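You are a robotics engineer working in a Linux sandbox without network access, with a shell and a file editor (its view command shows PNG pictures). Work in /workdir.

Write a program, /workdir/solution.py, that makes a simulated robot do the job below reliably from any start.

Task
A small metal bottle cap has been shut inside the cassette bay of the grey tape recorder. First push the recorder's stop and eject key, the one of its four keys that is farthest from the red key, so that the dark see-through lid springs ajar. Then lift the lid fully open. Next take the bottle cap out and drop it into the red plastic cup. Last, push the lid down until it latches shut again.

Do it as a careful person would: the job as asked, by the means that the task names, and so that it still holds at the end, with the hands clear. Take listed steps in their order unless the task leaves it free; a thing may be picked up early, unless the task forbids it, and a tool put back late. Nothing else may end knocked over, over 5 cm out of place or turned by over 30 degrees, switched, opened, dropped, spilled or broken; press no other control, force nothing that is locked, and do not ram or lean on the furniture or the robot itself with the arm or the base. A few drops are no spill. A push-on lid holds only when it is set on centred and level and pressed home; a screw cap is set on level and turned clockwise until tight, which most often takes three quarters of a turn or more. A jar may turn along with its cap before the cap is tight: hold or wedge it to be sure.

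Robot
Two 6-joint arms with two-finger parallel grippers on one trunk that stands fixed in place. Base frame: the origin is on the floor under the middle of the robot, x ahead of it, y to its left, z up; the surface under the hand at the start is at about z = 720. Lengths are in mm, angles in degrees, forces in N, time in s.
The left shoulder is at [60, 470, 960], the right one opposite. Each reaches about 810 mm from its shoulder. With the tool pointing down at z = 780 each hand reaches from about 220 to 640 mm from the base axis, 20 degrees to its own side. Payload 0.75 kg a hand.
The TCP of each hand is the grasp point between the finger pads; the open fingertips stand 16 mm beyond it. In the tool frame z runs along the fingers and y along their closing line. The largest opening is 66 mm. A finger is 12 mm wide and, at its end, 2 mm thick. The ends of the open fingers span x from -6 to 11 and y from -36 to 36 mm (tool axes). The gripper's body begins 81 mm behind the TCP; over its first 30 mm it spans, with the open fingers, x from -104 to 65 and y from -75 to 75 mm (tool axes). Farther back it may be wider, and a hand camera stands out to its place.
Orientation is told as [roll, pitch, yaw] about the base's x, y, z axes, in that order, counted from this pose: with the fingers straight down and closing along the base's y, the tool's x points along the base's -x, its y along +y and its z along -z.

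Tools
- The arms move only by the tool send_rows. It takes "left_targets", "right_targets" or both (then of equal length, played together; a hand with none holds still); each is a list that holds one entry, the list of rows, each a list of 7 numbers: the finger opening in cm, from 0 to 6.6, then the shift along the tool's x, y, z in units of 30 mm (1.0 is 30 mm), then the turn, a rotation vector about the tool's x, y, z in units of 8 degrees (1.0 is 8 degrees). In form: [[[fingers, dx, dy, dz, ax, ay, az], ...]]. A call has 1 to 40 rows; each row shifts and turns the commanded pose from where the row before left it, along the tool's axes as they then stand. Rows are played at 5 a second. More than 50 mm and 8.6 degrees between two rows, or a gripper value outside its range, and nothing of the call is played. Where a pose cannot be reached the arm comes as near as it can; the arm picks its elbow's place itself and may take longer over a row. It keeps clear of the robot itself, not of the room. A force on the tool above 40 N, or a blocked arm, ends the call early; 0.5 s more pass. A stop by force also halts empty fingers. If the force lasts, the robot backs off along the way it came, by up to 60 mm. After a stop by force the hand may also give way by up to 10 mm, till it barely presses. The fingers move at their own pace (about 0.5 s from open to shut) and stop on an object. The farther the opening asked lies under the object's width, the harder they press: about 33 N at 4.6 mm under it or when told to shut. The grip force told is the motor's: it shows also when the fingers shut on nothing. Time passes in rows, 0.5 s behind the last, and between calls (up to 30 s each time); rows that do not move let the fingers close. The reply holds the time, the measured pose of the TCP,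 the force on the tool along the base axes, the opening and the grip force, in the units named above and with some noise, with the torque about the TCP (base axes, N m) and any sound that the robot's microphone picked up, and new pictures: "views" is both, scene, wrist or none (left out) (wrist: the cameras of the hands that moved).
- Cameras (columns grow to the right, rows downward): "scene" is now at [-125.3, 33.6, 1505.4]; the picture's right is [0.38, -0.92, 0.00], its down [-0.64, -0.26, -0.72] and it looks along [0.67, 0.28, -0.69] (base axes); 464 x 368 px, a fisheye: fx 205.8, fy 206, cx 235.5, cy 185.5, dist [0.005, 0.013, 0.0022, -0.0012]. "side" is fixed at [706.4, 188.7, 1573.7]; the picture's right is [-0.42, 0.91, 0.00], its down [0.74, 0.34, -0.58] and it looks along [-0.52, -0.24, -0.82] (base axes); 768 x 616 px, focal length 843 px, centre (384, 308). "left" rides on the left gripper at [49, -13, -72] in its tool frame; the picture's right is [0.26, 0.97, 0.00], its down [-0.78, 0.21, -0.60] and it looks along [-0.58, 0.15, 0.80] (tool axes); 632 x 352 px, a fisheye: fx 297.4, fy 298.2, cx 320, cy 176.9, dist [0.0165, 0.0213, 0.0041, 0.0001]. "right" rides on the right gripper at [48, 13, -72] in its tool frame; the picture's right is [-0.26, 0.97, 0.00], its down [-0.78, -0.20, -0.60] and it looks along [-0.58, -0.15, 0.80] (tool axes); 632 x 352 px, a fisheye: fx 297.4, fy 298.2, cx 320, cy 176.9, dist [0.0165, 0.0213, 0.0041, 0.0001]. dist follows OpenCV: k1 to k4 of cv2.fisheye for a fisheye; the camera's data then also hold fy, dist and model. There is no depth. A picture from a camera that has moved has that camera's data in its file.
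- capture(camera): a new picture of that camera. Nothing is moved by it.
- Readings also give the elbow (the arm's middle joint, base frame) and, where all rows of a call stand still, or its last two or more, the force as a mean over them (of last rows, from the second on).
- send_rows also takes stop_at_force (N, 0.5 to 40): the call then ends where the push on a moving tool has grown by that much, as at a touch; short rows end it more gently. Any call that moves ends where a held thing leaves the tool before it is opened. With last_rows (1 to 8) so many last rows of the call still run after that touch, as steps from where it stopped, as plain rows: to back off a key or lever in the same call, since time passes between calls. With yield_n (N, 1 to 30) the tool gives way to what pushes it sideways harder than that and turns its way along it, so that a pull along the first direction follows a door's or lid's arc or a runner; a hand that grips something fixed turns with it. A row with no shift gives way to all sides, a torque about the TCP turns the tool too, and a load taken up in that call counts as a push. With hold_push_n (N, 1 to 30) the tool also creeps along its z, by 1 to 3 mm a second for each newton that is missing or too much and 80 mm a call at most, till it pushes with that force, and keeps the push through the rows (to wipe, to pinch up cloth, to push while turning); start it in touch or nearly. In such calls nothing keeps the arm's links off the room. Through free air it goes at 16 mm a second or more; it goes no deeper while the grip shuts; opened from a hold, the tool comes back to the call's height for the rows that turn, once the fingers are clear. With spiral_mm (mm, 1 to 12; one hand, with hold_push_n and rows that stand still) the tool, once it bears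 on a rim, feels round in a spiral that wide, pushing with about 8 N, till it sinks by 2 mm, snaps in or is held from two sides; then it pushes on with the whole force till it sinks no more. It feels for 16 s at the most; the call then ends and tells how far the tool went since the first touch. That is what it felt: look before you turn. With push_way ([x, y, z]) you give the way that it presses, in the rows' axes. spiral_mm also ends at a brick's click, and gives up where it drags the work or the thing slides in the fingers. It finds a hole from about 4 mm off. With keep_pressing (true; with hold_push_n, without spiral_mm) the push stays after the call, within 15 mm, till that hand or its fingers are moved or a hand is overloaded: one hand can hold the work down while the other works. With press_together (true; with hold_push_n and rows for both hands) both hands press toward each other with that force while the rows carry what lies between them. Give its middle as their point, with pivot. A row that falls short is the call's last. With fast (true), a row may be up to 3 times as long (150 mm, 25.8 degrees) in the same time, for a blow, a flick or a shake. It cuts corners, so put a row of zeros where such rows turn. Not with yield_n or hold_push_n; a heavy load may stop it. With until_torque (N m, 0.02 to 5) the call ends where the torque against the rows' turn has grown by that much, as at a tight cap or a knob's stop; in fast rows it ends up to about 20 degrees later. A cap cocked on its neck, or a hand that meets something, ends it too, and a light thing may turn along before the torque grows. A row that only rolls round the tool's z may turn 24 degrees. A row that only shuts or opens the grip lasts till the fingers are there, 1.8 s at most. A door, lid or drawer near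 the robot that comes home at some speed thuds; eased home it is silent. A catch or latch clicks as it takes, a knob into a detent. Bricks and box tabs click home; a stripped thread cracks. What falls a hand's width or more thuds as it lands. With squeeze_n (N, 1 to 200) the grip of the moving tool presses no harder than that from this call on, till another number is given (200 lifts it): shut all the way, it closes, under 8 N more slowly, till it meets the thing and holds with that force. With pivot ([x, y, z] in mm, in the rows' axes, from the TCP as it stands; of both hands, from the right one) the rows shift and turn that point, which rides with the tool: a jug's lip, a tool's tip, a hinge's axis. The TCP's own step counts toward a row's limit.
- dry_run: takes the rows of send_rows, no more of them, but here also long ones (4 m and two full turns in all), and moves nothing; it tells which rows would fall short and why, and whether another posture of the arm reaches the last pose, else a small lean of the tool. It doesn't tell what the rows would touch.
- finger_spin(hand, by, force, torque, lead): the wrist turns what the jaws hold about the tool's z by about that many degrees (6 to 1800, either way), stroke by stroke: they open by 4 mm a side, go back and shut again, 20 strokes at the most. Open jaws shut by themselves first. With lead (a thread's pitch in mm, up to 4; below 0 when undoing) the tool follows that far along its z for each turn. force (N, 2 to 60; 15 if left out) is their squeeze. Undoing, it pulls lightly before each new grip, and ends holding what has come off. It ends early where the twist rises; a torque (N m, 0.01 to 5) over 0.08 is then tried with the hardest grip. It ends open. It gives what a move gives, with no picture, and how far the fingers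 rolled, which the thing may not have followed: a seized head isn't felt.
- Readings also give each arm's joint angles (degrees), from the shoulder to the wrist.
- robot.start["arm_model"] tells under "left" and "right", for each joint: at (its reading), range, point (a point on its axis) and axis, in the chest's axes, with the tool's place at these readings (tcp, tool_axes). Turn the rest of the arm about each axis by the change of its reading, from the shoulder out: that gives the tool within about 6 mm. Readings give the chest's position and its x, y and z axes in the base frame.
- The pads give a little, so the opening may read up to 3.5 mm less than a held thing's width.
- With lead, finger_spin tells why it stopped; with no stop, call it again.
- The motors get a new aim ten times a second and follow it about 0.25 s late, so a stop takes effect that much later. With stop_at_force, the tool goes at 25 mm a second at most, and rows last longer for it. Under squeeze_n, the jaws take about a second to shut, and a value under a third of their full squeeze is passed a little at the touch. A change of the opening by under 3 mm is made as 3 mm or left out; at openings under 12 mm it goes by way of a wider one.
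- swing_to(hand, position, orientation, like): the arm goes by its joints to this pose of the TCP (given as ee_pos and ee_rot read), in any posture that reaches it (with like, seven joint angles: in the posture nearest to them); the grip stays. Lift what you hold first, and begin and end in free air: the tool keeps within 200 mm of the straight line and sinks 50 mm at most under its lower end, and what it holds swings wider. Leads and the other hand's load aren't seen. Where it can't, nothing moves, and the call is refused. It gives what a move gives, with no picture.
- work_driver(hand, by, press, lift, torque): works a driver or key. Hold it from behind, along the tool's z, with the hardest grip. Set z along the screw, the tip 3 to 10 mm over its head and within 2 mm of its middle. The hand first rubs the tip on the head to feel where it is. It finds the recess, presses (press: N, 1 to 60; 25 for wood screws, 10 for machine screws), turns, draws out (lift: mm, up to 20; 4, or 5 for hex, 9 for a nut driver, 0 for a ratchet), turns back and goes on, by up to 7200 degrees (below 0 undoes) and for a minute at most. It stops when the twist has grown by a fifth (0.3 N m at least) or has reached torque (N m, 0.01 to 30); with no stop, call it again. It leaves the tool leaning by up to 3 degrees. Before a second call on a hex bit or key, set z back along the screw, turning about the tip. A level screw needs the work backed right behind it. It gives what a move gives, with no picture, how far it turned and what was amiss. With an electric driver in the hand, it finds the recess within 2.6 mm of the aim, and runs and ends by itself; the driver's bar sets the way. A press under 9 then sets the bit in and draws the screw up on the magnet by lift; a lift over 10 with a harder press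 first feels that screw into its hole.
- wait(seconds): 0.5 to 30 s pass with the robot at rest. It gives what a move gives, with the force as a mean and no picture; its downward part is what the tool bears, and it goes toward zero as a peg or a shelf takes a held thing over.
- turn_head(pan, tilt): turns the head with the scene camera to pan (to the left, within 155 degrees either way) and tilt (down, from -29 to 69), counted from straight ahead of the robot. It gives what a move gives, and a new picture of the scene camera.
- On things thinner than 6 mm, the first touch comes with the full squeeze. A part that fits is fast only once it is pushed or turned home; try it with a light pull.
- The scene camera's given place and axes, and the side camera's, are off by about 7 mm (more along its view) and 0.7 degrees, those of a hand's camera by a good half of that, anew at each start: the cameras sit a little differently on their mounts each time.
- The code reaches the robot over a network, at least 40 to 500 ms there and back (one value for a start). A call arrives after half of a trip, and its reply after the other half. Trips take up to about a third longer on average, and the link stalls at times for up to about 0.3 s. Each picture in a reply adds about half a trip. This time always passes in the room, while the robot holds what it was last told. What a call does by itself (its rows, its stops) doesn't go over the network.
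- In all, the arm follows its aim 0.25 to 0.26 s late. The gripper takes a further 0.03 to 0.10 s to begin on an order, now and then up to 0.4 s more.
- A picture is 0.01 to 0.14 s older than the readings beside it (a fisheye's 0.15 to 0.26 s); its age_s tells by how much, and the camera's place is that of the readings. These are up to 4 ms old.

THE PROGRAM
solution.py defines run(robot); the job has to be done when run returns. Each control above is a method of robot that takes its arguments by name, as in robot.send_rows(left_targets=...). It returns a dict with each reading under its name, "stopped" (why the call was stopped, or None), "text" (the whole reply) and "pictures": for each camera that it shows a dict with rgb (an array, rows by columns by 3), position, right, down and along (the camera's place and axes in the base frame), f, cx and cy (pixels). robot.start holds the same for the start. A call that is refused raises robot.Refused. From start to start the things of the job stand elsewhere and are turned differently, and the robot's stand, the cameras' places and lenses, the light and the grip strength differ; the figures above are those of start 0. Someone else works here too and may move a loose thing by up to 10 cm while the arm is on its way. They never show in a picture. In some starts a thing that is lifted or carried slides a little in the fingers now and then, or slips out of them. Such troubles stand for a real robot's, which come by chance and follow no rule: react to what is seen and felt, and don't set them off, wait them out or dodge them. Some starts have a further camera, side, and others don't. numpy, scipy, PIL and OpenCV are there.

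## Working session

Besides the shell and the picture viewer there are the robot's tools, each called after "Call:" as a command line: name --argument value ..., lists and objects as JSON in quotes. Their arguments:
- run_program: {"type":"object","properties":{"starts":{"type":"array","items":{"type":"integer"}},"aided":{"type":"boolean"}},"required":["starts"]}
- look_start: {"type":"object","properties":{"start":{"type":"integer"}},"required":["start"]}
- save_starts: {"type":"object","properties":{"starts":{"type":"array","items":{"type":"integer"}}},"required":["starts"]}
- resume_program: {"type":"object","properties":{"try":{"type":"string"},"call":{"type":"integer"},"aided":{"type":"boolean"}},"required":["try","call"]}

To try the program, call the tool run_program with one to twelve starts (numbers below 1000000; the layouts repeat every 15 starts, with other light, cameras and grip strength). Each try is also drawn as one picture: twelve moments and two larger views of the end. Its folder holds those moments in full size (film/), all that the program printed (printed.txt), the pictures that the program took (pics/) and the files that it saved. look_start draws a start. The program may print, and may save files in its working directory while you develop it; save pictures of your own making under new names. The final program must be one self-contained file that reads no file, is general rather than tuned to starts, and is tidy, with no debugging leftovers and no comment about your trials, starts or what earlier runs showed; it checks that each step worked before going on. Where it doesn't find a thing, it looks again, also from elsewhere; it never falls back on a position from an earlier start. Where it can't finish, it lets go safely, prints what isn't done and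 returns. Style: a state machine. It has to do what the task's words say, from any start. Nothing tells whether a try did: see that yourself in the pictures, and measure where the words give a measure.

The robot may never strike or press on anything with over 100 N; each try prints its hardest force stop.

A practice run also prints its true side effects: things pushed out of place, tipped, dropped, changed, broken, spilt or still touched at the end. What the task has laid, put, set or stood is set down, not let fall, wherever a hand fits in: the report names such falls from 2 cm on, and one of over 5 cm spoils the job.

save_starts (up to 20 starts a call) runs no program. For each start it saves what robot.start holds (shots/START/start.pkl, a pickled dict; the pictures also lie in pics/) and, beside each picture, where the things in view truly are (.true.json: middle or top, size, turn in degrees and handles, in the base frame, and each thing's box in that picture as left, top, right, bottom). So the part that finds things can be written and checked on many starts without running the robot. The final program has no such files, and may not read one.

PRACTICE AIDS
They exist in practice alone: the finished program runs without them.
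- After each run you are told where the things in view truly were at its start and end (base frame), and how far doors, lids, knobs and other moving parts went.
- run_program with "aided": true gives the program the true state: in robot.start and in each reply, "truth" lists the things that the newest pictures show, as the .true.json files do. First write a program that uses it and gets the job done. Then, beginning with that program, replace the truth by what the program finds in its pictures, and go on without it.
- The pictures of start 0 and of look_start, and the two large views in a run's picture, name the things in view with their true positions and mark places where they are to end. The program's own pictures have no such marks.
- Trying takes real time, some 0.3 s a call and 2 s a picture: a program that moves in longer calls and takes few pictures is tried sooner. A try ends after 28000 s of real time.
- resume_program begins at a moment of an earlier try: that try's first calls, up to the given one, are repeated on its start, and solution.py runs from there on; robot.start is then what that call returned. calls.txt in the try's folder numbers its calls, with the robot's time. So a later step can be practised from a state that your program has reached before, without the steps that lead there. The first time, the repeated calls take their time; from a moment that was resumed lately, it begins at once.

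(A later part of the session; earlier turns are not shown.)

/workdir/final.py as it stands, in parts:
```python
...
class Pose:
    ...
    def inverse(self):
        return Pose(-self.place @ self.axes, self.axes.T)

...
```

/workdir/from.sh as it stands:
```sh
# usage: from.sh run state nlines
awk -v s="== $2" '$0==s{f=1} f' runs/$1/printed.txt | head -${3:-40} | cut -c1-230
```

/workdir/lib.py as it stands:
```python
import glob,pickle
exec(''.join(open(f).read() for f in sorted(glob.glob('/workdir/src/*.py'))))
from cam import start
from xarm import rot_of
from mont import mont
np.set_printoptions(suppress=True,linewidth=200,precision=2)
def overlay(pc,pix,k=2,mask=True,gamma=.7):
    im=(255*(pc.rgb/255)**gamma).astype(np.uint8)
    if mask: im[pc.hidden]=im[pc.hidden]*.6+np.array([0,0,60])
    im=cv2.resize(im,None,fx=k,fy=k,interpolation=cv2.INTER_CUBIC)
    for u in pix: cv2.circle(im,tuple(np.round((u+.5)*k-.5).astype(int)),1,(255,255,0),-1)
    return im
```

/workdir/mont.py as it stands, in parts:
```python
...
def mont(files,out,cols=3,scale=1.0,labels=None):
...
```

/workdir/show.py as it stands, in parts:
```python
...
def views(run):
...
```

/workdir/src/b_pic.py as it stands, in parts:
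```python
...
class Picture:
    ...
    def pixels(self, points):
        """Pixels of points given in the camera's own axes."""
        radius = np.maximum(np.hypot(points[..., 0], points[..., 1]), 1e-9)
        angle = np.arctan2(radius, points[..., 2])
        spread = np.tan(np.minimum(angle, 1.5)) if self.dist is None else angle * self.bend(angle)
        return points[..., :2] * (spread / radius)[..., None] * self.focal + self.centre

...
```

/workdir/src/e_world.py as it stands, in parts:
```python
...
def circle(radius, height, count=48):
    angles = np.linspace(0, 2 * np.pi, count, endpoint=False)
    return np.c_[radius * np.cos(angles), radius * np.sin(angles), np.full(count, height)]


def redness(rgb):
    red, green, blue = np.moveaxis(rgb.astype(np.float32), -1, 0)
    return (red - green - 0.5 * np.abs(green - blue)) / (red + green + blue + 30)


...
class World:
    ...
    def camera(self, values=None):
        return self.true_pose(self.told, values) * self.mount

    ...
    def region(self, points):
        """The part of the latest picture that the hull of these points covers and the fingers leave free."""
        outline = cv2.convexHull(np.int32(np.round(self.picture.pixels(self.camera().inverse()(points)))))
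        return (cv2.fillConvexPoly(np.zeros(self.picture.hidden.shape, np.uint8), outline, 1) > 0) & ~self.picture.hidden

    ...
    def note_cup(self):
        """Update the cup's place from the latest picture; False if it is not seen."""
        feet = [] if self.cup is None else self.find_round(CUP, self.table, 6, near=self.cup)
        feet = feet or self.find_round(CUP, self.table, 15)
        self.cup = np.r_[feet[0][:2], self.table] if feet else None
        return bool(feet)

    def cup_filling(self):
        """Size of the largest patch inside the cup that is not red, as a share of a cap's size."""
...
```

Call:
run_program --starts '[3,11,13,14,16,7]' --aided true

```text
start 3: the program ran to its end; ended at 227 s after 95 calls; force stops 0; side effects: none; picture: runs/018_start3/film.png
truly, at the start (base frame, mm): tape stop and eject button middle [582.0, -79.0, 777.0], slid to -0.0 (shut 0.0, open 4.0); cassette lid middle [516.0, -130.0, 775.0], turned to -0.0 degrees (shut 0.0, open 100.0); plastic cup middle [435.0, 133.0, 770.0], turned -88.0 degrees; lid middle [370.0, 220.0, 930.0], turned 90.0 degrees; water bottle middle [370.0, 220.0, 826.0], turned 90.0 degrees; recorder plug middle [360.0, -10.0, 754.0], turned 90.0 degrees; tape recorder middle [490.0, -130.0, 746.0], turned 90.0 degrees; recorder cord middle [476.0, 2.0, 733.0]; tape play button middle [582.0, -147.0, 777.0], slid to -0.0 (shut 0.0, open 4.0); tape record button middle [582.0, -181.0, 777.0], slid to -0.0 (shut 0.0, open 4.0); tape rewind button middle [582.0, -113.0, 777.0], slid to -0.0 (shut 0.0, open 4.0); headphones middle [516.0, -385.0, 758.0], turned -90.0 degrees; flight case plug middle [360.0, -500.0, 754.0], turned 90.0 degrees; record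 cleaning mat middle [650.0, 135.0, 721.0], turned 90.0 degrees
truly, at the end (base frame, mm): tape stop and eject button middle [582.0, -79.0, 777.0], slid to -0.0 (shut 0.0, open 4.0); cassette lid middle [516.0, -130.0, 775.0], turned to -0.0 degrees (shut 0.0, open 100.0); plastic cup middle [435.0, 133.0, 770.0], turned -88.0 degrees; lid middle [370.0, 220.0, 930.0], turned 90.0 degrees; tape rewind button middle [582.0, -113.0, 777.0], slid to -0.0 (shut 0.0, open 4.0); tape play button middle [582.0, -147.0, 777.0], slid to -0.0 (shut 0.0, open 4.0); tape record button middle [582.0, -181.0, 777.0], slid to -0.0 (shut 0.0, open 4.0); tape recorder middle [490.0, -130.0, 746.0], turned 90.0 degrees; recorder plug middle [360.0, -10.0, 754.0], turned 90.0 degrees; recorder cord middle [475.0, 2.0, 733.0]; water bottle middle [370.0, 220.0, 826.0], turned 90.0 degrees; headphones middle [516.0, -385.0, 758.0], turned -90.0 degrees; cassette middle [740.0, -110.0, 725.0], turned 81.0 degrees; cassette middle [715.0, -250.0, 725.0], turned 107.0 degrees; record cleaning mat middle [650.0, 135.0, 721.0], turned 90.0 degrees; sponge middle [730.0, -400.0, 736.0]
truly, parts that move: tape stop and eject button slides from 0 (shut) to 4 (open) mm: -0 at the start, -0 to 4 on the way, -0 at the end; cassette lid turns from 0 (shut) to 100 (open) degrees: -0 at the start, -0 to 100 on the way, -0 at the end; tape play button slides from 0 (shut) to 4 (open) mm: -0 at the start, -0 to -0 on the way, -0 at the end; tape record button slides from 0 (shut) to 4 (open) mm: -0 at the start, -0 to -0 on the way, -0 at the end; tape rewind button slides from 0 (shut) to 4 (open) mm: -0 at the start, -0 to -0 on the way, -0 at the end
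                                                                                                                                                                                                                                                                                                                                                                                                                                                                                                                                                                                                                                                                                                                                                                                                                                                                                                                                                                                                                                                                                                                                                                                                                                                                                                                                                                                                                                                                                                                                                                                                                                                                                                                                                                                                                                                                                                                                                                                                                                                                                                                                                                                                                                                                                                                                                                                                                     
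change_hands find_recorder find_cup press_key open_lid find_cap inspect_cap take_cap back_off find_recorder find_cap inspect_cap take_cap drop_cap check_cup close_lid finish

start 11: the program ran to its end; ended at 461 s after 171 calls; force stops 0; side effects: none; picture: runs/018_start11/film.png
truly, at the start (base frame, mm): tape stop and eject button middle [532.0, -129.0, 777.0], slid to -0.0 (shut 0.0, open 4.0); cassette lid middle [466.0, -180.0, 775.0], turned to -0.0 degrees (shut 0.0, open 100.0); plastic cup middle [397.0, 71.0, 770.0], turned -7.0 degrees; lid middle [320.0, 170.0, 930.0], turned 90.0 degrees; water bottle middle [320.0, 170.0, 826.0], turned 90.0 degrees; recorder plug middle [310.0, -60.0, 754.0], turned 90.0 degrees; recorder cord middle [426.0, -48.0, 733.0]; tape recorder middle [440.0, -180.0, 746.0], turned 90.0 degrees; headphones middle [466.0, -435.0, 758.0], turned -90.0 degrees; tape rewind button middle [532.0, -163.0, 777.0], slid to -0.0 (shut 0.0, open 4.0); tape record button middle [532.0, -231.0, 777.0], slid to -0.0 (shut 0.0, open 4.0); tape play button middle [532.0, -197.0, 777.0], slid to -0.0 (shut 0.0, open 4.0); record cleaning mat middle [600.0, 85.0, 721.0], turned 90.0 degrees; flight case plug middle [310.0, -550.0, 754.0], turned 90.0 degrees
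truly, at the end (base frame, mm): tape stop and eject button middle [532.0, -129.0, 777.0], slid to -0.0 (shut 0.0, open 4.0); cassette lid middle [466.0, -180.0, 775.0], turned to -0.0 degrees (shut 0.0, open 100.0); plastic cup middle [397.0, 70.0, 770.0], turned -6.0 degrees; tape play button middle [532.0, -197.0, 777.0], slid to -0.0 (shut 0.0, open 4.0); tape rewind button middle [532.0, -163.0, 777.0], slid to -0.0 (shut 0.0, open 4.0); tape record button middle [532.0, -231.0, 777.0], slid to -0.0 (shut 0.0, open 4.0); tape recorder middle [440.0, -180.0, 746.0], turned 90.0 degrees; lid middle [320.0, 170.0, 930.0], turned 90.0 degrees; recorder plug middle [310.0, -60.0, 754.0], turned 90.0 degrees; recorder cord middle [426.0, -48.0, 733.0]; headphones middle [466.0, -435.0, 758.0], turned -90.0 degrees; water bottle middle [320.0, 170.0, 826.0], turned 90.0 degrees; cassette middle [690.0, -160.0, 725.0], turned 81.0 degrees; cassette middle [665.0, -300.0, 725.0], turned 107.0 degrees; record cleaning mat middle [600.0, 85.0, 721.0], turned 90.0 degrees; sponge middle [680.0, -450.0, 736.0]
truly, parts that move: tape stop and eject button slides from 0 (shut) to 4 (open) mm: -0 at the start, -0 to 3.8 on the way, -0 at the end; cassette lid turns from 0 (shut) to 100 (open) degrees: -0 at the start, -0 to 100 on the way, -0 at the end; tape rewind button slides from 0 (shut) to 4 (open) mm: -0 at the start, -0 to -0 on the way, -0 at the end; tape record button slides from 0 (shut) to 4 (open) mm: -0 at the start, -0 to -0 on the way, -0 at the end; tape play button slides from 0 (shut) to 4 (open) mm: -0 at the start, -0 to -0 on the way, -0 at the end
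                                                                                                                                                                                                                                                                                                                                                                                                                                                                                                                                                                                                                                                                                                                                                                                                                                                                                                                                                                                                                                                                                                                                                                                                                                                                                                                                                                                                                                                                                                                                                                                                                                                                                                                                                                                                                                                                                                                                                                                                                                                                                                                                   
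change_hands find_recorder find_cup press_key open_lid find_cap inspect_cap take_cap drop_cap back_off find_recorder find_cap inspect_cap take_cap back_off find_recorder find_cap inspect_cap take_cap back_off find_recorder find_cap inspect_cap take_cap back_off find_recorder find_cap inspect_cap take_cap back_off find_recorder find_cap inspect_cap take_cap back_off find_recorder find_cap inspect_cap take_cap drop_cap check_cup close_lid finish

start 13: the program ran to its end; ended at 166 s after 73 calls; force stops 0; side effects: none; picture: runs/018_start13/film.png
truly, at the start (base frame, mm): tape stop and eject button middle [532.0, -29.0, 777.0], slid to -0.0 (shut 0.0, open 4.0); cassette lid middle [466.0, -80.0, 775.0], turned to -0.0 degrees (shut 0.0, open 100.0); plastic cup middle [392.0, 119.0, 770.0], turned 86.0 degrees; lid middle [320.0, 270.0, 930.0], turned 90.0 degrees; tape record button middle [532.0, -131.0, 777.0], slid to -0.0 (shut 0.0, open 4.0); tape recorder middle [440.0, -80.0, 746.0], turned 90.0 degrees; tape play button middle [532.0, -97.0, 777.0], slid to -0.0 (shut 0.0, open 4.0); headphones middle [466.0, -335.0, 758.0], turned -90.0 degrees; recorder plug middle [310.0, 40.0, 754.0], turned 90.0 degrees; tape rewind button middle [532.0, -63.0, 777.0], slid to -0.0 (shut 0.0, open 4.0); water bottle middle [320.0, 270.0, 826.0], turned 90.0 degrees; recorder cord middle [426.0, 52.0, 733.0]; flight case plug middle [310.0, -450.0, 754.0], turned 90.0 degrees; cassette middle [665.0, -200.0, 725.0], turned 107.0 degrees; flight case cord middle [428.0, -517.0, 735.0]; cassette middle [690.0, -60.0, 725.0], turned 81.0 degrees
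truly, at the end (base frame, mm): tape stop and eject button middle [532.0, -29.0, 777.0], slid to -0.0 (shut 0.0, open 4.0); cassette lid middle [466.0, -80.0, 775.0], turned to -0.0 degrees (shut 0.0, open 100.0); plastic cup middle [392.0, 119.0, 770.0], turned 86.0 degrees; lid middle [320.0, 270.0, 930.0], turned 90.0 degrees; tape rewind button middle [532.0, -63.0, 777.0], slid to -0.0 (shut 0.0, open 4.0); tape play button middle [532.0, -97.0, 777.0], slid to -0.0 (shut 0.0, open 4.0); tape record button middle [532.0, -131.0, 777.0], slid to -0.0 (shut 0.0, open 4.0); tape recorder middle [440.0, -80.0, 746.0], turned 90.0 degrees; recorder plug middle [310.0, 40.0, 754.0], turned 90.0 degrees; recorder cord middle [426.0, 52.0, 733.0]; water bottle middle [320.0, 270.0, 826.0], turned 90.0 degrees; headphones middle [466.0, -335.0, 758.0], turned -90.0 degrees; cassette middle [690.0, -60.0, 725.0], turned 81.0 degrees; cassette middle [665.0, -200.0, 725.0], turned 107.0 degrees; record cleaning mat middle [600.0, 185.0, 721.0], turned 90.0 degrees; sponge middle [680.0, -350.0, 736.0]
truly, parts that move: tape stop and eject button slides from 0 (shut) to 4 (open) mm: -0 at the start, -0 to 4 on the way, -0 at the end; cassette lid turns from 0 (shut) to 100 (open) degrees: -0 at the start, -0 to 100 on the way, -0 at the end; tape record button slides from 0 (shut) to 4 (open) mm: -0 at the start, -0 to -0 on the way, -0 at the end; tape play button slides from 0 (shut) to 4 (open) mm: -0 at the start, -0 to -0 on the way, -0 at the end; tape rewind button slides from 0 (shut) to 4 (open) mm: -0 at the start, -0 to -0 on the way, -0 at the end
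                                                                                                                                                                                                                                                                                                                                                                                                                                                                                                                                                                                                                                                                                                                                                                                                                                                                                                                                                                                                                                                                                                                                                                                                                                                                                                                                                                                                                                                                                                                                                                                                                                                                                                                                                                                                                                                                                                                                                                                                                                                                                                                                                                                                                                                                                                                                                                                                                                                                          
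change_hands find_recorder find_cup press_key open_lid find_cap inspect_cap take_cap drop_cap check_cup close_lid finish

start 14: the program ran to its end; ended at 296 s after 111 calls; force stops 0; side effects: none; picture: runs/018_start14/film.png
truly, at the start (base frame, mm): tape stop and eject button middle [582.0, -129.0, 777.0], slid to -0.0 (shut 0.0, open 4.0); cassette lid middle [516.0, -180.0, 775.0], turned to -0.0 degrees (shut 0.0, open 100.0); plastic cup middle [352.0, 54.0, 770.0], turned -110.0 degrees; lid middle [370.0, 170.0, 930.0], turned 90.0 degrees; water bottle middle [370.0, 170.0, 826.0], turned 90.0 degrees; recorder plug middle [360.0, -60.0, 754.0], turned 90.0 degrees; recorder cord middle [476.0, -48.0, 733.0]; headphones middle [516.0, -435.0, 758.0], turned -90.0 degrees; tape record button middle [582.0, -231.0, 777.0], slid to -0.0 (shut 0.0, open 4.0); tape recorder middle [490.0, -180.0, 746.0], turned 90.0 degrees; tape play button middle [582.0, -197.0, 777.0], slid to -0.0 (shut 0.0, open 4.0); tape rewind button middle [582.0, -163.0, 777.0], slid to -0.0 (shut 0.0, open 4.0); flight case plug middle [360.0, -550.0, 754.0], turned 90.0 degrees; record cleaning mat middle [650.0, 85.0, 721.0], turned 90.0 degrees; flight case cord middle [478.0, -617.0, 735.0]
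truly, at the end (base frame, mm): tape stop and eject button middle [582.0, -129.0, 777.0], slid to -0.0 (shut 0.0, open 4.0); cassette lid middle [516.0, -180.0, 775.0], turned to -0.0 degrees (shut 0.0, open 100.0); bottle cap middle [363.0, 40.0, 737.0], turned 55.0 degrees; plastic cup middle [352.0, 54.0, 770.0], turned -110.0 degrees; tape play button middle [582.0, -197.0, 777.0], slid to -0.0 (shut 0.0, open 4.0); tape rewind button middle [582.0, -163.0, 777.0], slid to -0.0 (shut 0.0, open 4.0); tape record button middle [582.0, -231.0, 777.0], slid to -0.0 (shut 0.0, open 4.0); tape recorder middle [490.0, -180.0, 746.0], turned 90.0 degrees; lid middle [370.0, 170.0, 930.0], turned 90.0 degrees; recorder plug middle [360.0, -60.0, 754.0], turned 90.0 degrees; recorder cord middle [475.0, -48.0, 733.0]; headphones middle [516.0, -435.0, 758.0], turned -90.0 degrees; water bottle middle [370.0, 170.0, 826.0], turned 90.0 degrees; cassette middle [740.0, -160.0, 725.0], turned 81.0 degrees; cassette middle [715.0, -300.0, 725.0], turned 107.0 degrees; record cleaning mat middle [650.0, 85.0, 721.0], turned 90.0 degrees
truly, parts that move: tape stop and eject button slides from 0 (shut) to 4 (open) mm: -0 at the start, -0 to 3.3 on the way, -0 at the end; cassette lid turns from 0 (shut) to 100 (open) degrees: -0 at the start, -0 to 100 on the way, -0 at the end; tape record button slides from 0 (shut) to 4 (open) mm: -0 at the start, -0 to -0 on the way, -0 at the end; tape play button slides from 0 (shut) to 4 (open) mm: -0 at the start, -0 to -0 on the way, -0 at the end; tape rewind button slides from 0 (shut) to 4 (open) mm: -0 at the start, -0 to -0 on the way, -0 at the end
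                                                                                                                                                                                                                                                                                                                                                                                                                                                                                                                                                                                                                                                                                                                                                                                                                                                                                                                                                                                                                                                                                                                                                                                                                                                                                                                                                                                                                                                                                                                                                                                                                                                                                                                                                                                                                                                                                                                                                                                                                                                                                                                                                                                                                                                                                                                                                                                                                
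change_hands find_recorder find_cup press_key open_lid find_cap inspect_cap take_cap drop_cap check_cup find_cap change_hands find_cap change_hands find_recorder close_lid finish

start 16: the program ran to its end; ended at 165 s after 71 calls; force stops 0; side effects: none; picture: runs/018_start16/film.png
truly, at the start (base frame, mm): tape stop and eject button middle [582.0, -129.0, 777.0], slid to -0.0 (shut 0.0, open 4.0); cassette lid middle [516.0, -180.0, 775.0], turned to -0.0 degrees (shut 0.0, open 100.0); plastic cup middle [321.0, 56.0, 770.0], turned -172.0 degrees; lid middle [370.0, 170.0, 930.0], turned 90.0 degrees; water bottle middle [370.0, 170.0, 826.0], turned 90.0 degrees; recorder plug middle [360.0, -60.0, 754.0], turned 90.0 degrees; recorder cord middle [476.0, -48.0, 733.0]; headphones middle [516.0, -435.0, 758.0], turned -90.0 degrees; tape recorder middle [490.0, -180.0, 746.0], turned 90.0 degrees; flight case plug middle [360.0, -550.0, 754.0], turned 90.0 degrees; tape record button middle [582.0, -231.0, 777.0], slid to -0.0 (shut 0.0, open 4.0); tape rewind button middle [582.0, -163.0, 777.0], slid to -0.0 (shut 0.0, open 4.0); tape play button middle [582.0, -197.0, 777.0], slid to -0.0 (shut 0.0, open 4.0); record cleaning mat middle [650.0, 85.0, 721.0], turned 90.0 degrees; flight case cord middle [478.0, -617.0, 735.0]
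truly, at the end (base frame, mm): tape stop and eject button middle [581.0, -129.0, 777.0], slid to -0.0 (shut 0.0, open 4.0); cassette lid middle [515.0, -180.0, 775.0], turned to -0.0 degrees (shut 0.0, open 100.0); plastic cup middle [321.0, 56.0, 770.0], turned -172.0 degrees; tape rewind button middle [581.0, -163.0, 777.0], slid to -0.0 (shut 0.0, open 4.0); tape play button middle [581.0, -197.0, 777.0], slid to -0.0 (shut 0.0, open 4.0); tape record button middle [581.0, -231.0, 777.0], slid to -0.0 (shut 0.0, open 4.0); tape recorder middle [489.0, -180.0, 746.0], turned 90.0 degrees; lid middle [370.0, 170.0, 930.0], turned 90.0 degrees; recorder plug middle [360.0, -60.0, 754.0], turned 90.0 degrees; recorder cord middle [475.0, -48.0, 733.0]; headphones middle [516.0, -435.0, 758.0], turned -90.0 degrees; water bottle middle [370.0, 170.0, 826.0], turned 90.0 degrees; cassette middle [740.0, -160.0, 725.0], turned 81.0 degrees; cassette middle [715.0, -300.0, 725.0], turned 107.0 degrees; record cleaning mat middle [650.0, 85.0, 721.0], turned 90.0 degrees; sponge middle [730.0, -450.0, 736.0]
truly, parts that move: tape stop and eject button slides from 0 (shut) to 4 (open) mm: -0 at the start, -0 to 4 on the way, -0 at the end; cassette lid turns from 0 (shut) to 100 (open) degrees: -0 at the start, -0 to 100 on the way, -0 at the end; tape record button slides from 0 (shut) to 4 (open) mm: -0 at the start, -0 to -0 on the way, -0 at the end; tape rewind button slides from 0 (shut) to 4 (open) mm: -0 at the start, -0 to -0 on the way, -0 at the end; tape play button slides from 0 (shut) to 4 (open) mm: -0 at the start, -0 to -0 on the way, -0 at the end
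                                                                                                                                                                                                                                                                                                                                                                                                                                                                                                                                                                                                                                                                                                                                                                                                                                                                                                                                                                                                                                                                                                                                                                                                                                                                                                                                                                                                                                                                                                                                                                                                                                                                                                                                                                                                                                                                                                                                                                                                                                                                                                                                                                                                                                                                                                                                                                                                                                                                          
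change_hands find_recorder find_cup press_key open_lid find_cap inspect_cap take_cap drop_cap check_cup close_lid finish

start 7: the program ran to its end; ended at 193 s after 71 calls; force stops 0; side effects: none; picture: runs/018_start7/film.png
truly, at the start (base frame, mm): tape stop and eject button middle [532.0, -129.0, 777.0], slid to -0.0 (shut 0.0, open 4.0); cassette lid middle [466.0, -180.0, 775.0], turned to -0.0 degrees (shut 0.0, open 100.0); plastic cup middle [299.0, 54.0, 770.0], turned 1.0 degrees; lid middle [320.0, 170.0, 930.0], turned 90.0 degrees; water bottle middle [320.0, 170.0, 826.0], turned 90.0 degrees; recorder plug middle [310.0, -60.0, 754.0], turned 90.0 degrees; recorder cord middle [426.0, -48.0, 733.0]; tape record button middle [532.0, -231.0, 777.0], slid to -0.0 (shut 0.0, open 4.0); tape recorder middle [440.0, -180.0, 746.0], turned 90.0 degrees; tape play button middle [532.0, -197.0, 777.0], slid to -0.0 (shut 0.0, open 4.0); headphones middle [466.0, -435.0, 758.0], turned -90.0 degrees; tape rewind button middle [532.0, -163.0, 777.0], slid to -0.0 (shut 0.0, open 4.0); record cleaning mat middle [600.0, 85.0, 721.0], turned 90.0 degrees; flight case plug middle [310.0, -550.0, 754.0], turned 90.0 degrees; cassette middle [665.0, -300.0, 725.0], turned 107.0 degrees
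truly, at the end (base frame, mm): tape stop and eject button middle [532.0, -129.0, 777.0], slid to -0.0 (shut 0.0, open 4.0); cassette lid middle [466.0, -180.0, 775.0], turned to -0.0 degrees (shut 0.0, open 100.0); plastic cup middle [299.0, 54.0, 770.0], turned 1.0 degrees; tape rewind button middle [532.0, -163.0, 777.0], slid to -0.0 (shut 0.0, open 4.0); tape play button middle [532.0, -197.0, 777.0], slid to -0.0 (shut 0.0, open 4.0); tape record button middle [532.0, -231.0, 777.0], slid to -0.0 (shut 0.0, open 4.0); tape recorder middle [440.0, -180.0, 746.0], turned 90.0 degrees; lid middle [320.0, 170.0, 930.0], turned 90.0 degrees; recorder plug middle [310.0, -60.0, 754.0], turned 90.0 degrees; recorder cord middle [426.0, -48.0, 733.0]; headphones middle [466.0, -435.0, 758.0], turned -90.0 degrees; water bottle middle [320.0, 170.0, 826.0], turned 90.0 degrees; cassette middle [690.0, -160.0, 725.0], turned 81.0 degrees; cassette middle [665.0, -300.0, 725.0], turned 107.0 degrees; record cleaning mat middle [600.0, 85.0, 721.0], turned 90.0 degrees; sponge middle [680.0, -450.0, 736.0]
truly, parts that move: tape stop and eject button slides from 0 (shut) to 4 (open) mm: -0 at the start, -0 to 4 on the way, -0 at the end; cassette lid turns from 0 (shut) to 100 (open) degrees: -0 at the start, -0 to 100 on the way, -0 at the end; tape record button slides from 0 (shut) to 4 (open) mm: -0 at the start, -0 to -0 on the way, -0 at the end; tape play button slides from 0 (shut) to 4 (open) mm: -0 at the start, -0 to -0 on the way, -0 at the end; tape rewind button slides from 0 (shut) to 4 (open) mm: -0 at the start, -0 to -0 on the way, -0 at the end
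                                                                                                                                                                                                                                                                                                                                                                                                                                                                                                                                                                                                                                                                                                                                                                                                                                                                                                                                                                                                                                                                                                                                                                                                                                                                                                                                                                                                                                                                                                                                                                                                                                                                                                                                                                                                                                                                                                                                                                                                                                                                                                                                                                                                                                                                                                                                                                                                                                                                          
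change_hands find_recorder find_cup press_key open_lid find_cap inspect_cap take_cap drop_cap check_cup close_lid finish
```

```bash
cd /workdir && sh from.sh 018_start3 take_cap 22; echo; sh from.sh 018_start14 drop_cap 24; echo; grep -E "plan_grasp|grip \(0,\) \{'squeeze_n|squeeze': 6|take_cap:|drop_cap:|caps|filling" runs/018_start11/printed.txt | cut -c1-200; grep -h filling runs/018_*/printed.txt
```

```text
== take_cap
  plan_grasp [ 17.9  -0.3 -18. ] (35, 125) 2.2s
  #40 t96 r move [ 499.2 -141.1  888.1] err [ 0.8 -1.1  0.6] w 42.2   
  #41 t98 r move [ 511.4 -132.3  847.9] err [0.9 0.5 0.6] w 42.2   
  #42 t100 r move [ 511.4 -132.3  812.9] err [-0.5 -0.  -0.2] w 42.2   
  #43 look  LID 100.0 cap [508, -130, 757] cup [435, 133, 770] der [490, -130, 746]
     fit True [ 492.8 -133.7  770.2    0.8  100.1    4.8   -7.8   -3.7    0.5   -1.8    1.2] n 266 q 0.63
  #44 t102 r move [ 509.5 -133.4  799.9] err [-0.6 -0.7 -1.6] w 42.2   
  #45 look  LID 100.0 cap [508, -130, 757] cup [435, 133, 770] der [490, -130, 746]
     fit True [ 492.8 -133.7  770.2    0.7  100.     5.3   -7.5   -4.     0.5   -1.8    1.4] n 283 q 0.56
  #46 t105 r move [ 508.1 -131.   784.4] err [-1.9 -0.8 -2.7] w 42.2   
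  #47 look  LID 100.0 cap [508, -130, 757] cup [435, 133, 770] der [490, -130, 746]
     fit True [ 492.8 -133.8  770.2    0.7  100.     4.6   -6.8   -4.6    0.5   -1.8    1.2] n 219 q 0.54
  #48 t107 r move [ 507.8 -129.9  776.8] err [2.4 1.4 2.6] w 42.2   
  #49 look  LID 100.0 cap [508, -130, 757] cup [435, 133, 770] der [490, -130, 746]
     fit True [ 492.8 -133.8  770.2    0.7  100.     4.9   -6.7   -4.5    0.7   -1.9    1.2] n 195 q 0.56
  #50 t109 r move [ 508.7 -132.6  771. ] err [1.9 0.2 2.6] w 42.2   
  #51 grip (0,) {'squeeze': 6} w 28.1 F 5.4 moved [ 1.   0.2 -0.1] 
  #52 t114 r move [ 508.7 -132.6  792.5] err [ 1.  -0.1  1.1] w 11.8  stopped in row 4 (right hand): the held thing left the tool; the commanded pose is now the measured one SHORT
take_cap: the cap has left the fingers
== back_off
  #53 grip (30,) {} w 30.4 F 0.0 moved [0.  0.3 0.2] 

== drop_cap
  plan_release [361.2  46.3 718.3] [375.7 160.9 718.3] lean 30 turned -17 0.2s
  #55 t137 r move [339.7  47.  901.6] err [-0.9 -0.1 -2. ] w 29.0   
  #56 look  LID 100.0 cap [335, 50, 891] cup [352, 54, 770] der [490, -180, 746]
  #57 t140 r move [358.4  48.9 866.7] err [1.1 0.  0.2] w 29.0   
  #58 look  LID 100.0 cap [357, 52, 858] cup [352, 54, 770] der [490, -180, 746]
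  #59 t142 r move [355.8  48.8 846.7] err [0.4 0.8 0.1] w 29.0   
  #60 grip (50,) {} w 49.9 F 0.0 moved [-0.1 -0.2 -1.8] 
  #61 t146 r move [355.8  48.8 901.7] err [ 0.1 -0.6  1. ] w 66.1   
== check_cup
  plan_view [377.3  48.1 718.3] (250, 55) lean 35 turned -98 eye [  0.   0. 250.] 1.0s
  #62 t151 r move [413.1  55.  894.1] err [0.6 0.  0. ] w 66.1   
  #63 look  LID 100.0 cap [363, 40, 737] cup [352, 54, 770] der [490, -180, 746]
     fit True [ 502.6 -186.8  770.3    0.7   99.2   13.9  -11.1    0.2    3.6    2.6   -3.5] n 112 q 0.69
  cup filling 0.10 [369.1  40.9 718.3]
  plan_view [369.1  40.9 718.3] (290, 55) lean 30 turned -97 eye [  0.   0. 290.] 0.7s
  #64 t156 r move [405.1  46.1 932.3] err [ 0.5 -2.2 -1.9] w 66.1   
  #65 look  LID 100.0 cap [363, 40, 737] cup [352, 54, 770] der [490, -180, 746]
     fit True [ 502.5 -186.9  770.3    0.3   99.2   10.8  -10.3    0.8    4.2    2.3   -3.4] n 245 q 0.65
  cup filling 0.04 [368.1  42.1 718.3]
== find_cap
  #66 t164 r move [ 512.7 -205.6  915. ] err [-0.9 -0.2  0.5] w 66.1   
  #67 look  LID 100.0 cup [352, 54, 770] der [490, -180, 746]
     fit True [ 502.5 -186.9  770.3    0.2  100.2   11.3  -10.1    3.5    3.1   -0.2   -4.5] n 305 q 0.61

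  caps [(array([ 454.6, -182.5,  754.5]), 'up'), (array([ 454.9, -184.8,  754.5]), 'up')]
  plan_grasp [ 17.6  -0.4 -18. ] (25, 135) 3.2s
  #51 grip (0,) {'squeeze': 6} w 29.2 F 5.2 moved [ 1.2  1.  -0.2] 
drop_cap: the cap has left the fingers
  caps [(array([ 441.9, -159.3,  753.6]), 'up')]
  plan_grasp [ -5.1  21.7 -18. ] (25, -180) 3.4s
take_cap: the cap is not where it was
  caps [(array([ 441.5, -159.8,  753.7]), 'up')]
  plan_grasp [ -4.8  21.5 -18. ] (25, 175) 3.1s
take_cap: the cap is not where it was
  caps [(array([ 441.3, -159.8,  753.7]), 'up')]
  plan_grasp [ -5.1  21.8 -18. ] (25, -180) 3.5s
take_cap: the cap is not where it was
  caps [(array([ 441.4, -159.5,  753.8]), 'up')]
  plan_grasp [ -4.8  21.6 -18. ] (25, 175) 3.0s
take_cap: the cap is not where it was
  caps [(array([ 442.2, -158.7,  753.9]), 'up')]
  plan_grasp [ -4.9  21.4 -18. ] (25, -180) 2.8s
take_cap: the cap is not where it was
  caps [(array([ 441.7, -159.3,  753.8]), 'up')]
  plan_grasp [ -4.9  20.8 -18. ] (-25, 0) 3.0s
  #151 grip (0,) {'squeeze': 6} w 29.4 F 6.5 moved [ 1.2 -2.7  0. ] 
  cup filling 0.73 [403.2  67.2 719.8]
  cup filling 0.73 [403.2  67.2 719.8]
  cup filling 0.73 [392.3 115.  719.7]
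  cup filling 0.10 [369.1  40.9 718.3]
  cup filling 0.04 [368.1  42.1 718.3]
  cup filling 0.10 [364.2  43.6 718.3]
  cup filling 0.04 [365.   43.8 718.3]
  cup filling 0.31 [348.8  57.6 718.3]
  cup filling 0.68 [316.8  29.7 718.9]
  cup filling 0.79 [443.8 125.  719.4]
  cup filling 0.74 [309.2  49.7 718.9]
```

```bash
cd /workdir && python3 show.py 018_start14 56,58,63,65 1 2; cp v/a.png v/b.png;  sh from.sh 018_start11 back_off 32 | cut -c1-170; grep -h plan_release runs/018_*/printed.txt
```

```text
== back_off
  #55 grip (30,) {} w 30.0 F 0.0 moved [-0.2  0.  -0.3] 
  #56 t125 r move [ 457.5 -129.1  984.3] err [-2.9 -2.5  6.4] w 30.0   
== find_recorder
  #58 t130 r move [ 381.7 -124.5 1029.8] err [-0.1 -0.9  1.7] w 66.0   
  #59 look  LID 100.0 cap [436, -157, 760] cup [397, 71, 770] der [440, -180, 746]
     fit True [ 447.5 -181.3  771.7    1.1  100.2   -0.1    1.     0.3   -1.2   -1.8    1.3] n 590 q 0.67
  #60 t138 r move [ 377.8 -193.7  977.4] err [ 0.9  0.8 -0. ] w 66.0   
  #61 look  LID 100.0 cap [436, -157, 760] cup [397, 71, 770] der [440, -180, 746]
     fit True [ 447.2 -181.3  771.6    0.6  100.1    0.7   -0.4    0.2   -1.1   -1.9    1. ] n 472 q 0.65
== find_cap
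  #62 t147 r move [ 467.5 -209.8  916.9] err [-0.4 -0.5 -1.1] w 66.0   
  #63 look  LID 100.0 cap [436, -157, 760] cup [397, 71, 770] der [440, -180, 746]
     fit True [ 447.3 -181.   771.6    1.   101.1    4.6   -4.4   -0.3   -1.7   -2.     0.8] n 297 q 0.73
  caps [(array([ 441.9, -159.3,  753.6]), 'up')]
== inspect_cap
== take_cap
  plan_grasp [ -5.1  21.7 -18. ] (25, -180) 3.4s
  #64 t158 r move [ 428.5 -164.9  889.9] err [ 0.3 -1.6 -0.8] w 43.1   
  #65 t159 r move [ 440.2 -155.5  850.4] err [ 0.8 -0.8  0.3] w 43.1   
  #66 t161 r move [ 440.2 -155.5  815.4] err [-0.7  0.6 -1.6] w 43.1   
  #67 look  LID 100.0 cap [436, -157, 760] cup [397, 71, 770] der [440, -180, 746]
     fit True [ 447.5 -180.6  771.6    1.5  100.9   10.4   -0.3   -4.    -1.7   -1.2    1.7] n 132 q 0.71
  #68 t163 r move [ 437.2 -158.5  805.2] err [2.2 1.5 2.5] w 43.1   
  #69 look  LID 100.0 cap [436, -157, 760] cup [397, 71, 770] der [440, -180, 746]
     fit True [ 447.5 -180.6  771.6    1.5  100.9   10.9   -0.7   -4.5   -1.4   -1.2    1.7] n 115 q 0.71
take_cap: the cap is not where it was
== back_off
  #70 grip (42.0,) {} w 43.1 F 0.0 moved [ 0.1 -0.3  0.3] 
  #71 t169 r move [ 416.1 -176.   984.1] err [-2.3  0.1  1. ] w 43.1   
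== find_recorder
  #73 t178 r move [ 369.1 -129.3 1030.5] err [-1.2 -0.1 -0.2] w 66.0   
  plan_release [384.   69.  720.3] [302.8 163.9 720.3] lean 30 turned -56 0.3s
  plan_release [384.   69.  720.3] [302.8 163.9 720.3] lean 30 turned -56 0.3s
  plan_release [383.2 121.6 719.4] None lean 35 turned -17 0.2s
  plan_release [361.2  46.3 718.3] [375.7 160.9 718.3] lean 30 turned -17 0.2s
  plan_release [312.1  45.1 718.9] [360.1 158.5 718.9] lean 10 turned 120 0.1s
  plan_release [440.3 132.9 718.1] None lean 45 turned -31 0.3s
  plan_release [298.4  52.6 718.9] [316.  167.6 718.9] lean 20 turned -79 0.2s
```

View /workdir/v/b.png

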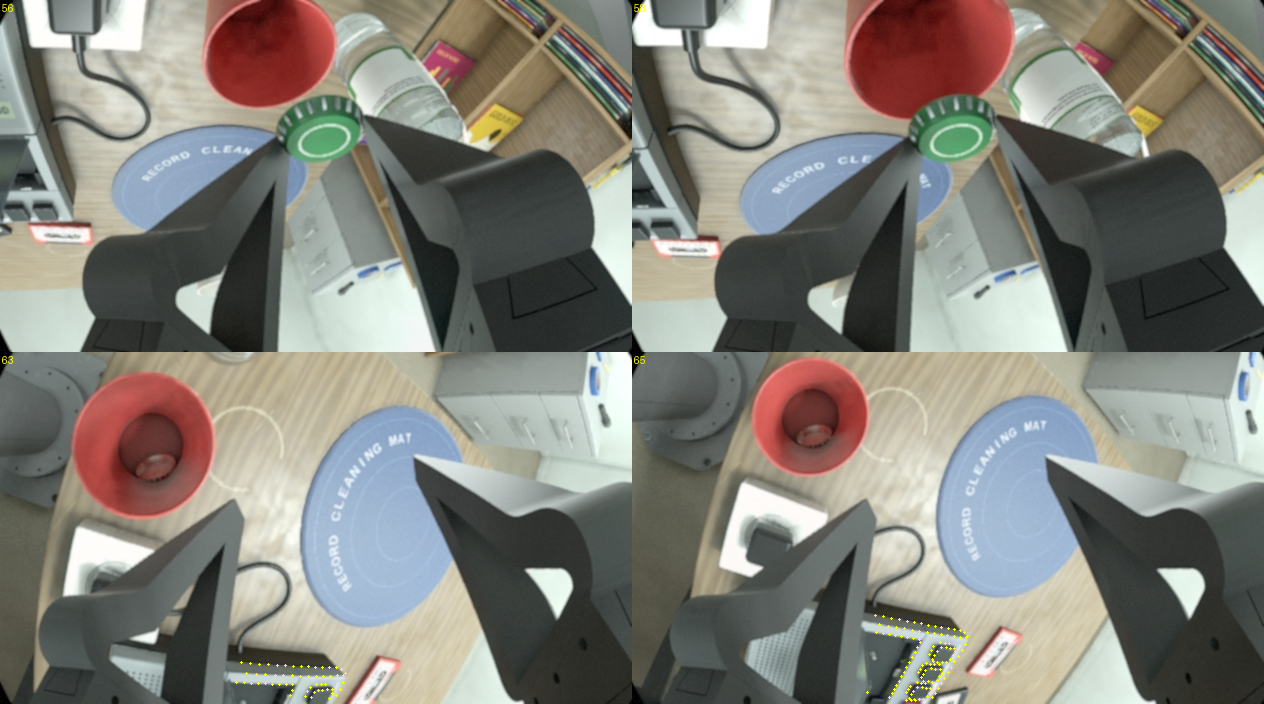

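```bash
cd /workdir && cat > t30.py <<'E'
from show import *
import sys
ims=[];lab=[]
for run in sorted(glob.glob('runs/01[58]_*'))[:]:
    run=run[5:]
    try: vs=list(views(run)) if 0 else views(run)
    except Exception: continue
    k=0
    for e,W in vs:
        if W.picture is None: continue
        if 'fit' in e and e['fit']['ok']: W.values=e['fit']['values']
        t={x['name']:x for x in e['r'].get('truth') or []}
        if 'plastic cup' not in t or W.arm is None or e['world'].get('holding'): continue
        c=np.array(t['plastic cup']['centre']); eye=W.camera().place
        if np.linalg.norm((eye-c)[:2])>110 or not W.note_cup(): continue
        if np.linalg.norm((eye-W.cup)[:2])>26+.09*(eye[2]-720)+10: continue
        px=W.picture.pixels(W.camera().inverse()(W.cup+circle(36,100))); m=px.mean(0); r=np.ptp(px,axis=0).max()*.55
        M=np.array([[2*r/200,0,m[0]-r],[0,2*r/200,m[1]-r]]); im=cv2.warpAffine(W.picture.rgb,M,(200,200),flags=cv2.WARP_INVERSE_MAP|cv2.INTER_CUBIC)
        ims.append(im); lab.append('%s #%d'%(run[2:].replace('_start',' '),e['n'])); k+=1
        if k>3: break
mont(ims,'v/a.png',7,labels=lab); print(len(ims))
E
python3 t30.py
```

```text
20
```

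View /workdir/v/a.png

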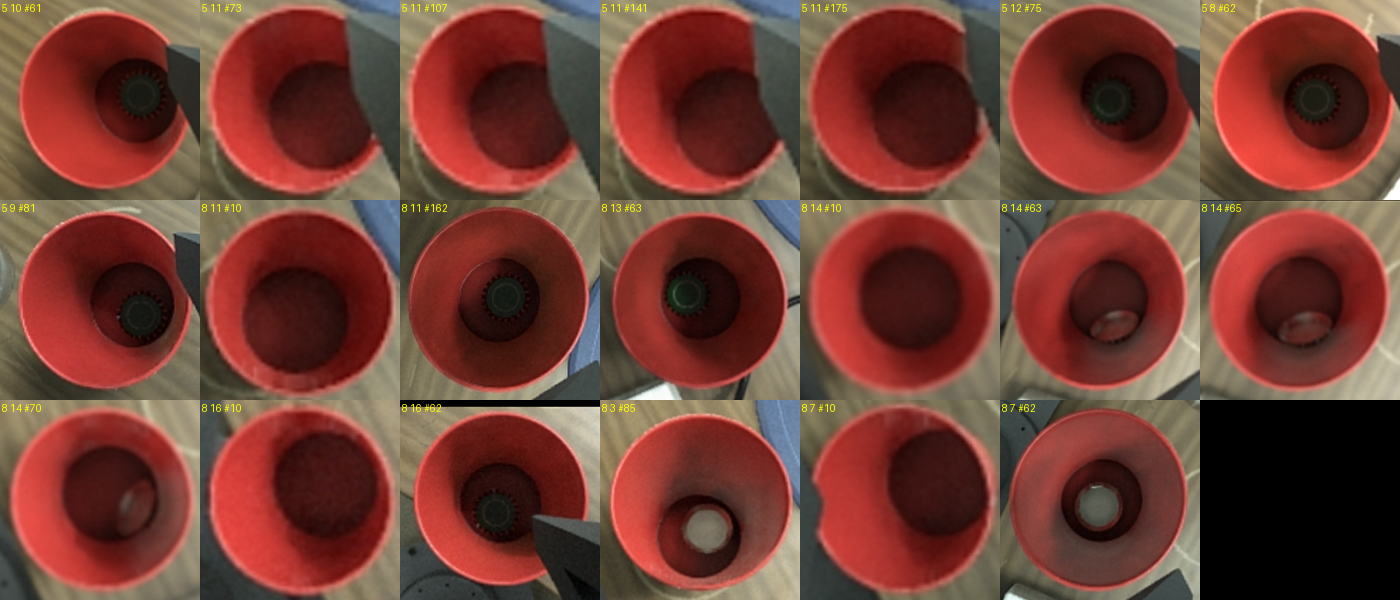

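```bash
cd /workdir && cat > t31.py <<'E'
from show import *
for run in sorted(glob.glob('runs/01[58]_*'))[:]:
    run=run[5:]; k=0
    for e,W in views(run):
        if 'fit' in e and e['fit']['ok']: W.values=e['fit']['values']
        t={x['name']:x for x in e['r'].get('truth') or []}
        if 'plastic cup' not in t or e['world'].get('holding'): continue
        c=np.array(t['plastic cup']['centre']); eye=W.camera().place
        if np.linalg.norm((eye-c)[:2])>110 or not W.note_cup(): continue
        if np.linalg.norm((eye-W.cup)[:2])>26+.09*(eye[2]-720)+10: continue
        o=[]
        for r in (18,22):
            fl=W.region(W.cup+circle(r,8)); red=redness(cv2.GaussianBlur(W.picture.rgb,(0,0),1.2)); inside=W.region(W.cup+circle(30,100))
            g=np.log(cv2.GaussianBlur(W.picture.rgb,(0,0),1.2)[...,1]+15.)
            o+=[np.percentile(red[fl],[3,50,90])/np.median(red[inside]), np.diff(np.percentile(g[fl],[5,97]))]
        print(run,e['n'],'h%.0f'%(eye[2]-720),'%.2f'%W.cup_filling(),*o); k+=1
        if k>5: break
E
python3 t31.py; python3 show.py 018_start11 63,67,69 1 2
```

```text
015_start10 61 h259 0.70 [-0.13  0.86  1.03] [0.65] [-0.12  0.87  1.03] [0.88]
015_start11 73 h471 0.00 [0.7  0.82 0.88] [0.32] [0.7  0.82 0.89] [0.46]
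015_start11 107 h472 0.00 [0.71 0.83 0.89] [0.32] [0.7  0.85 0.9 ] [0.41]
015_start11 141 h472 0.00 [0.69 0.81 0.87] [0.39] [0.68 0.82 0.87] [0.51]
015_start11 175 h469 0.00 [0.73 0.81 0.89] [0.29] [0.74 0.82 0.92] [0.39]
015_start11 210 h468 0.00 [0.73 0.81 0.88] [0.37] [0.71 0.82 0.9 ] [0.41]
015_start11 260 h467 0.00 [0.71 0.8  0.86] [0.29] [0.71 0.81 0.89] [0.38]
015_start12 75 h265 0.77 [-0.23  0.6   0.76] [0.59] [-0.25  0.62  0.86] [0.63]
015_start8 62 h264 0.70 [-0.1  0.6  0.8] [0.58] [-0.09  0.61  0.89] [0.6]
015_start9 81 h264 0.71 [-0.14  0.71  1.01] [0.52] [-0.13  0.73  1.01] [0.63]
018_start11 10 h435 0.00 [0.68 0.78 0.86] [0.42] [0.68 0.79 0.88] [0.55]
018_start11 162 h251 0.73 [-0.27  0.44  1.07] [0.69] [-0.27  0.8   1.12] [0.78]
018_start13 63 h252 0.73 [-0.52  0.54  0.98] [1.08] [-0.49  0.77  1.02] [1.1]
018_start14 10 h433 0.00 [0.71 0.79 0.86] [0.17] [0.7  0.79 0.91] [0.24]
018_start14 63 h250 0.10 [0.32 0.72 0.83] [0.68] [0.36 0.72 0.89] [0.69]
018_start14 65 h288 0.04 [0.37 0.84 0.91] [0.68] [0.4  0.84 0.94] [0.75]
018_start14 70 h348 0.05 [0.34 0.9  0.98] [0.71] [0.39 0.89 1.  ] [0.74]
018_start14 72 h248 0.10 [0.19 0.8  0.88] [0.86] [0.26 0.8  0.91] [0.85]
018_start14 74 h284 0.04 [0.37 0.9  0.96] [0.68] [0.43 0.88 0.98] [0.79]
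018_start16 10 h433 0.00 [0.77 0.83 0.88] [0.2] [0.76 0.83 0.9 ] [0.31]
018_start16 62 h248 0.68 [-0.12  0.65  0.83] [0.54] [-0.11  0.71  0.9 ] [0.67]
018_start3 85 h252 0.79 [-0.02  0.28  1.28] [1.3] [-0.01  0.7   1.31] [1.54]
018_start7 10 h432 0.00 [0.65 0.74 0.81] [0.2] [0.64 0.73 0.85] [0.27]
018_start7 62 h249 0.74 [-0.15  0.38  1.35] [1.32] [-0.15  1.05  1.5 ] [1.55]
```

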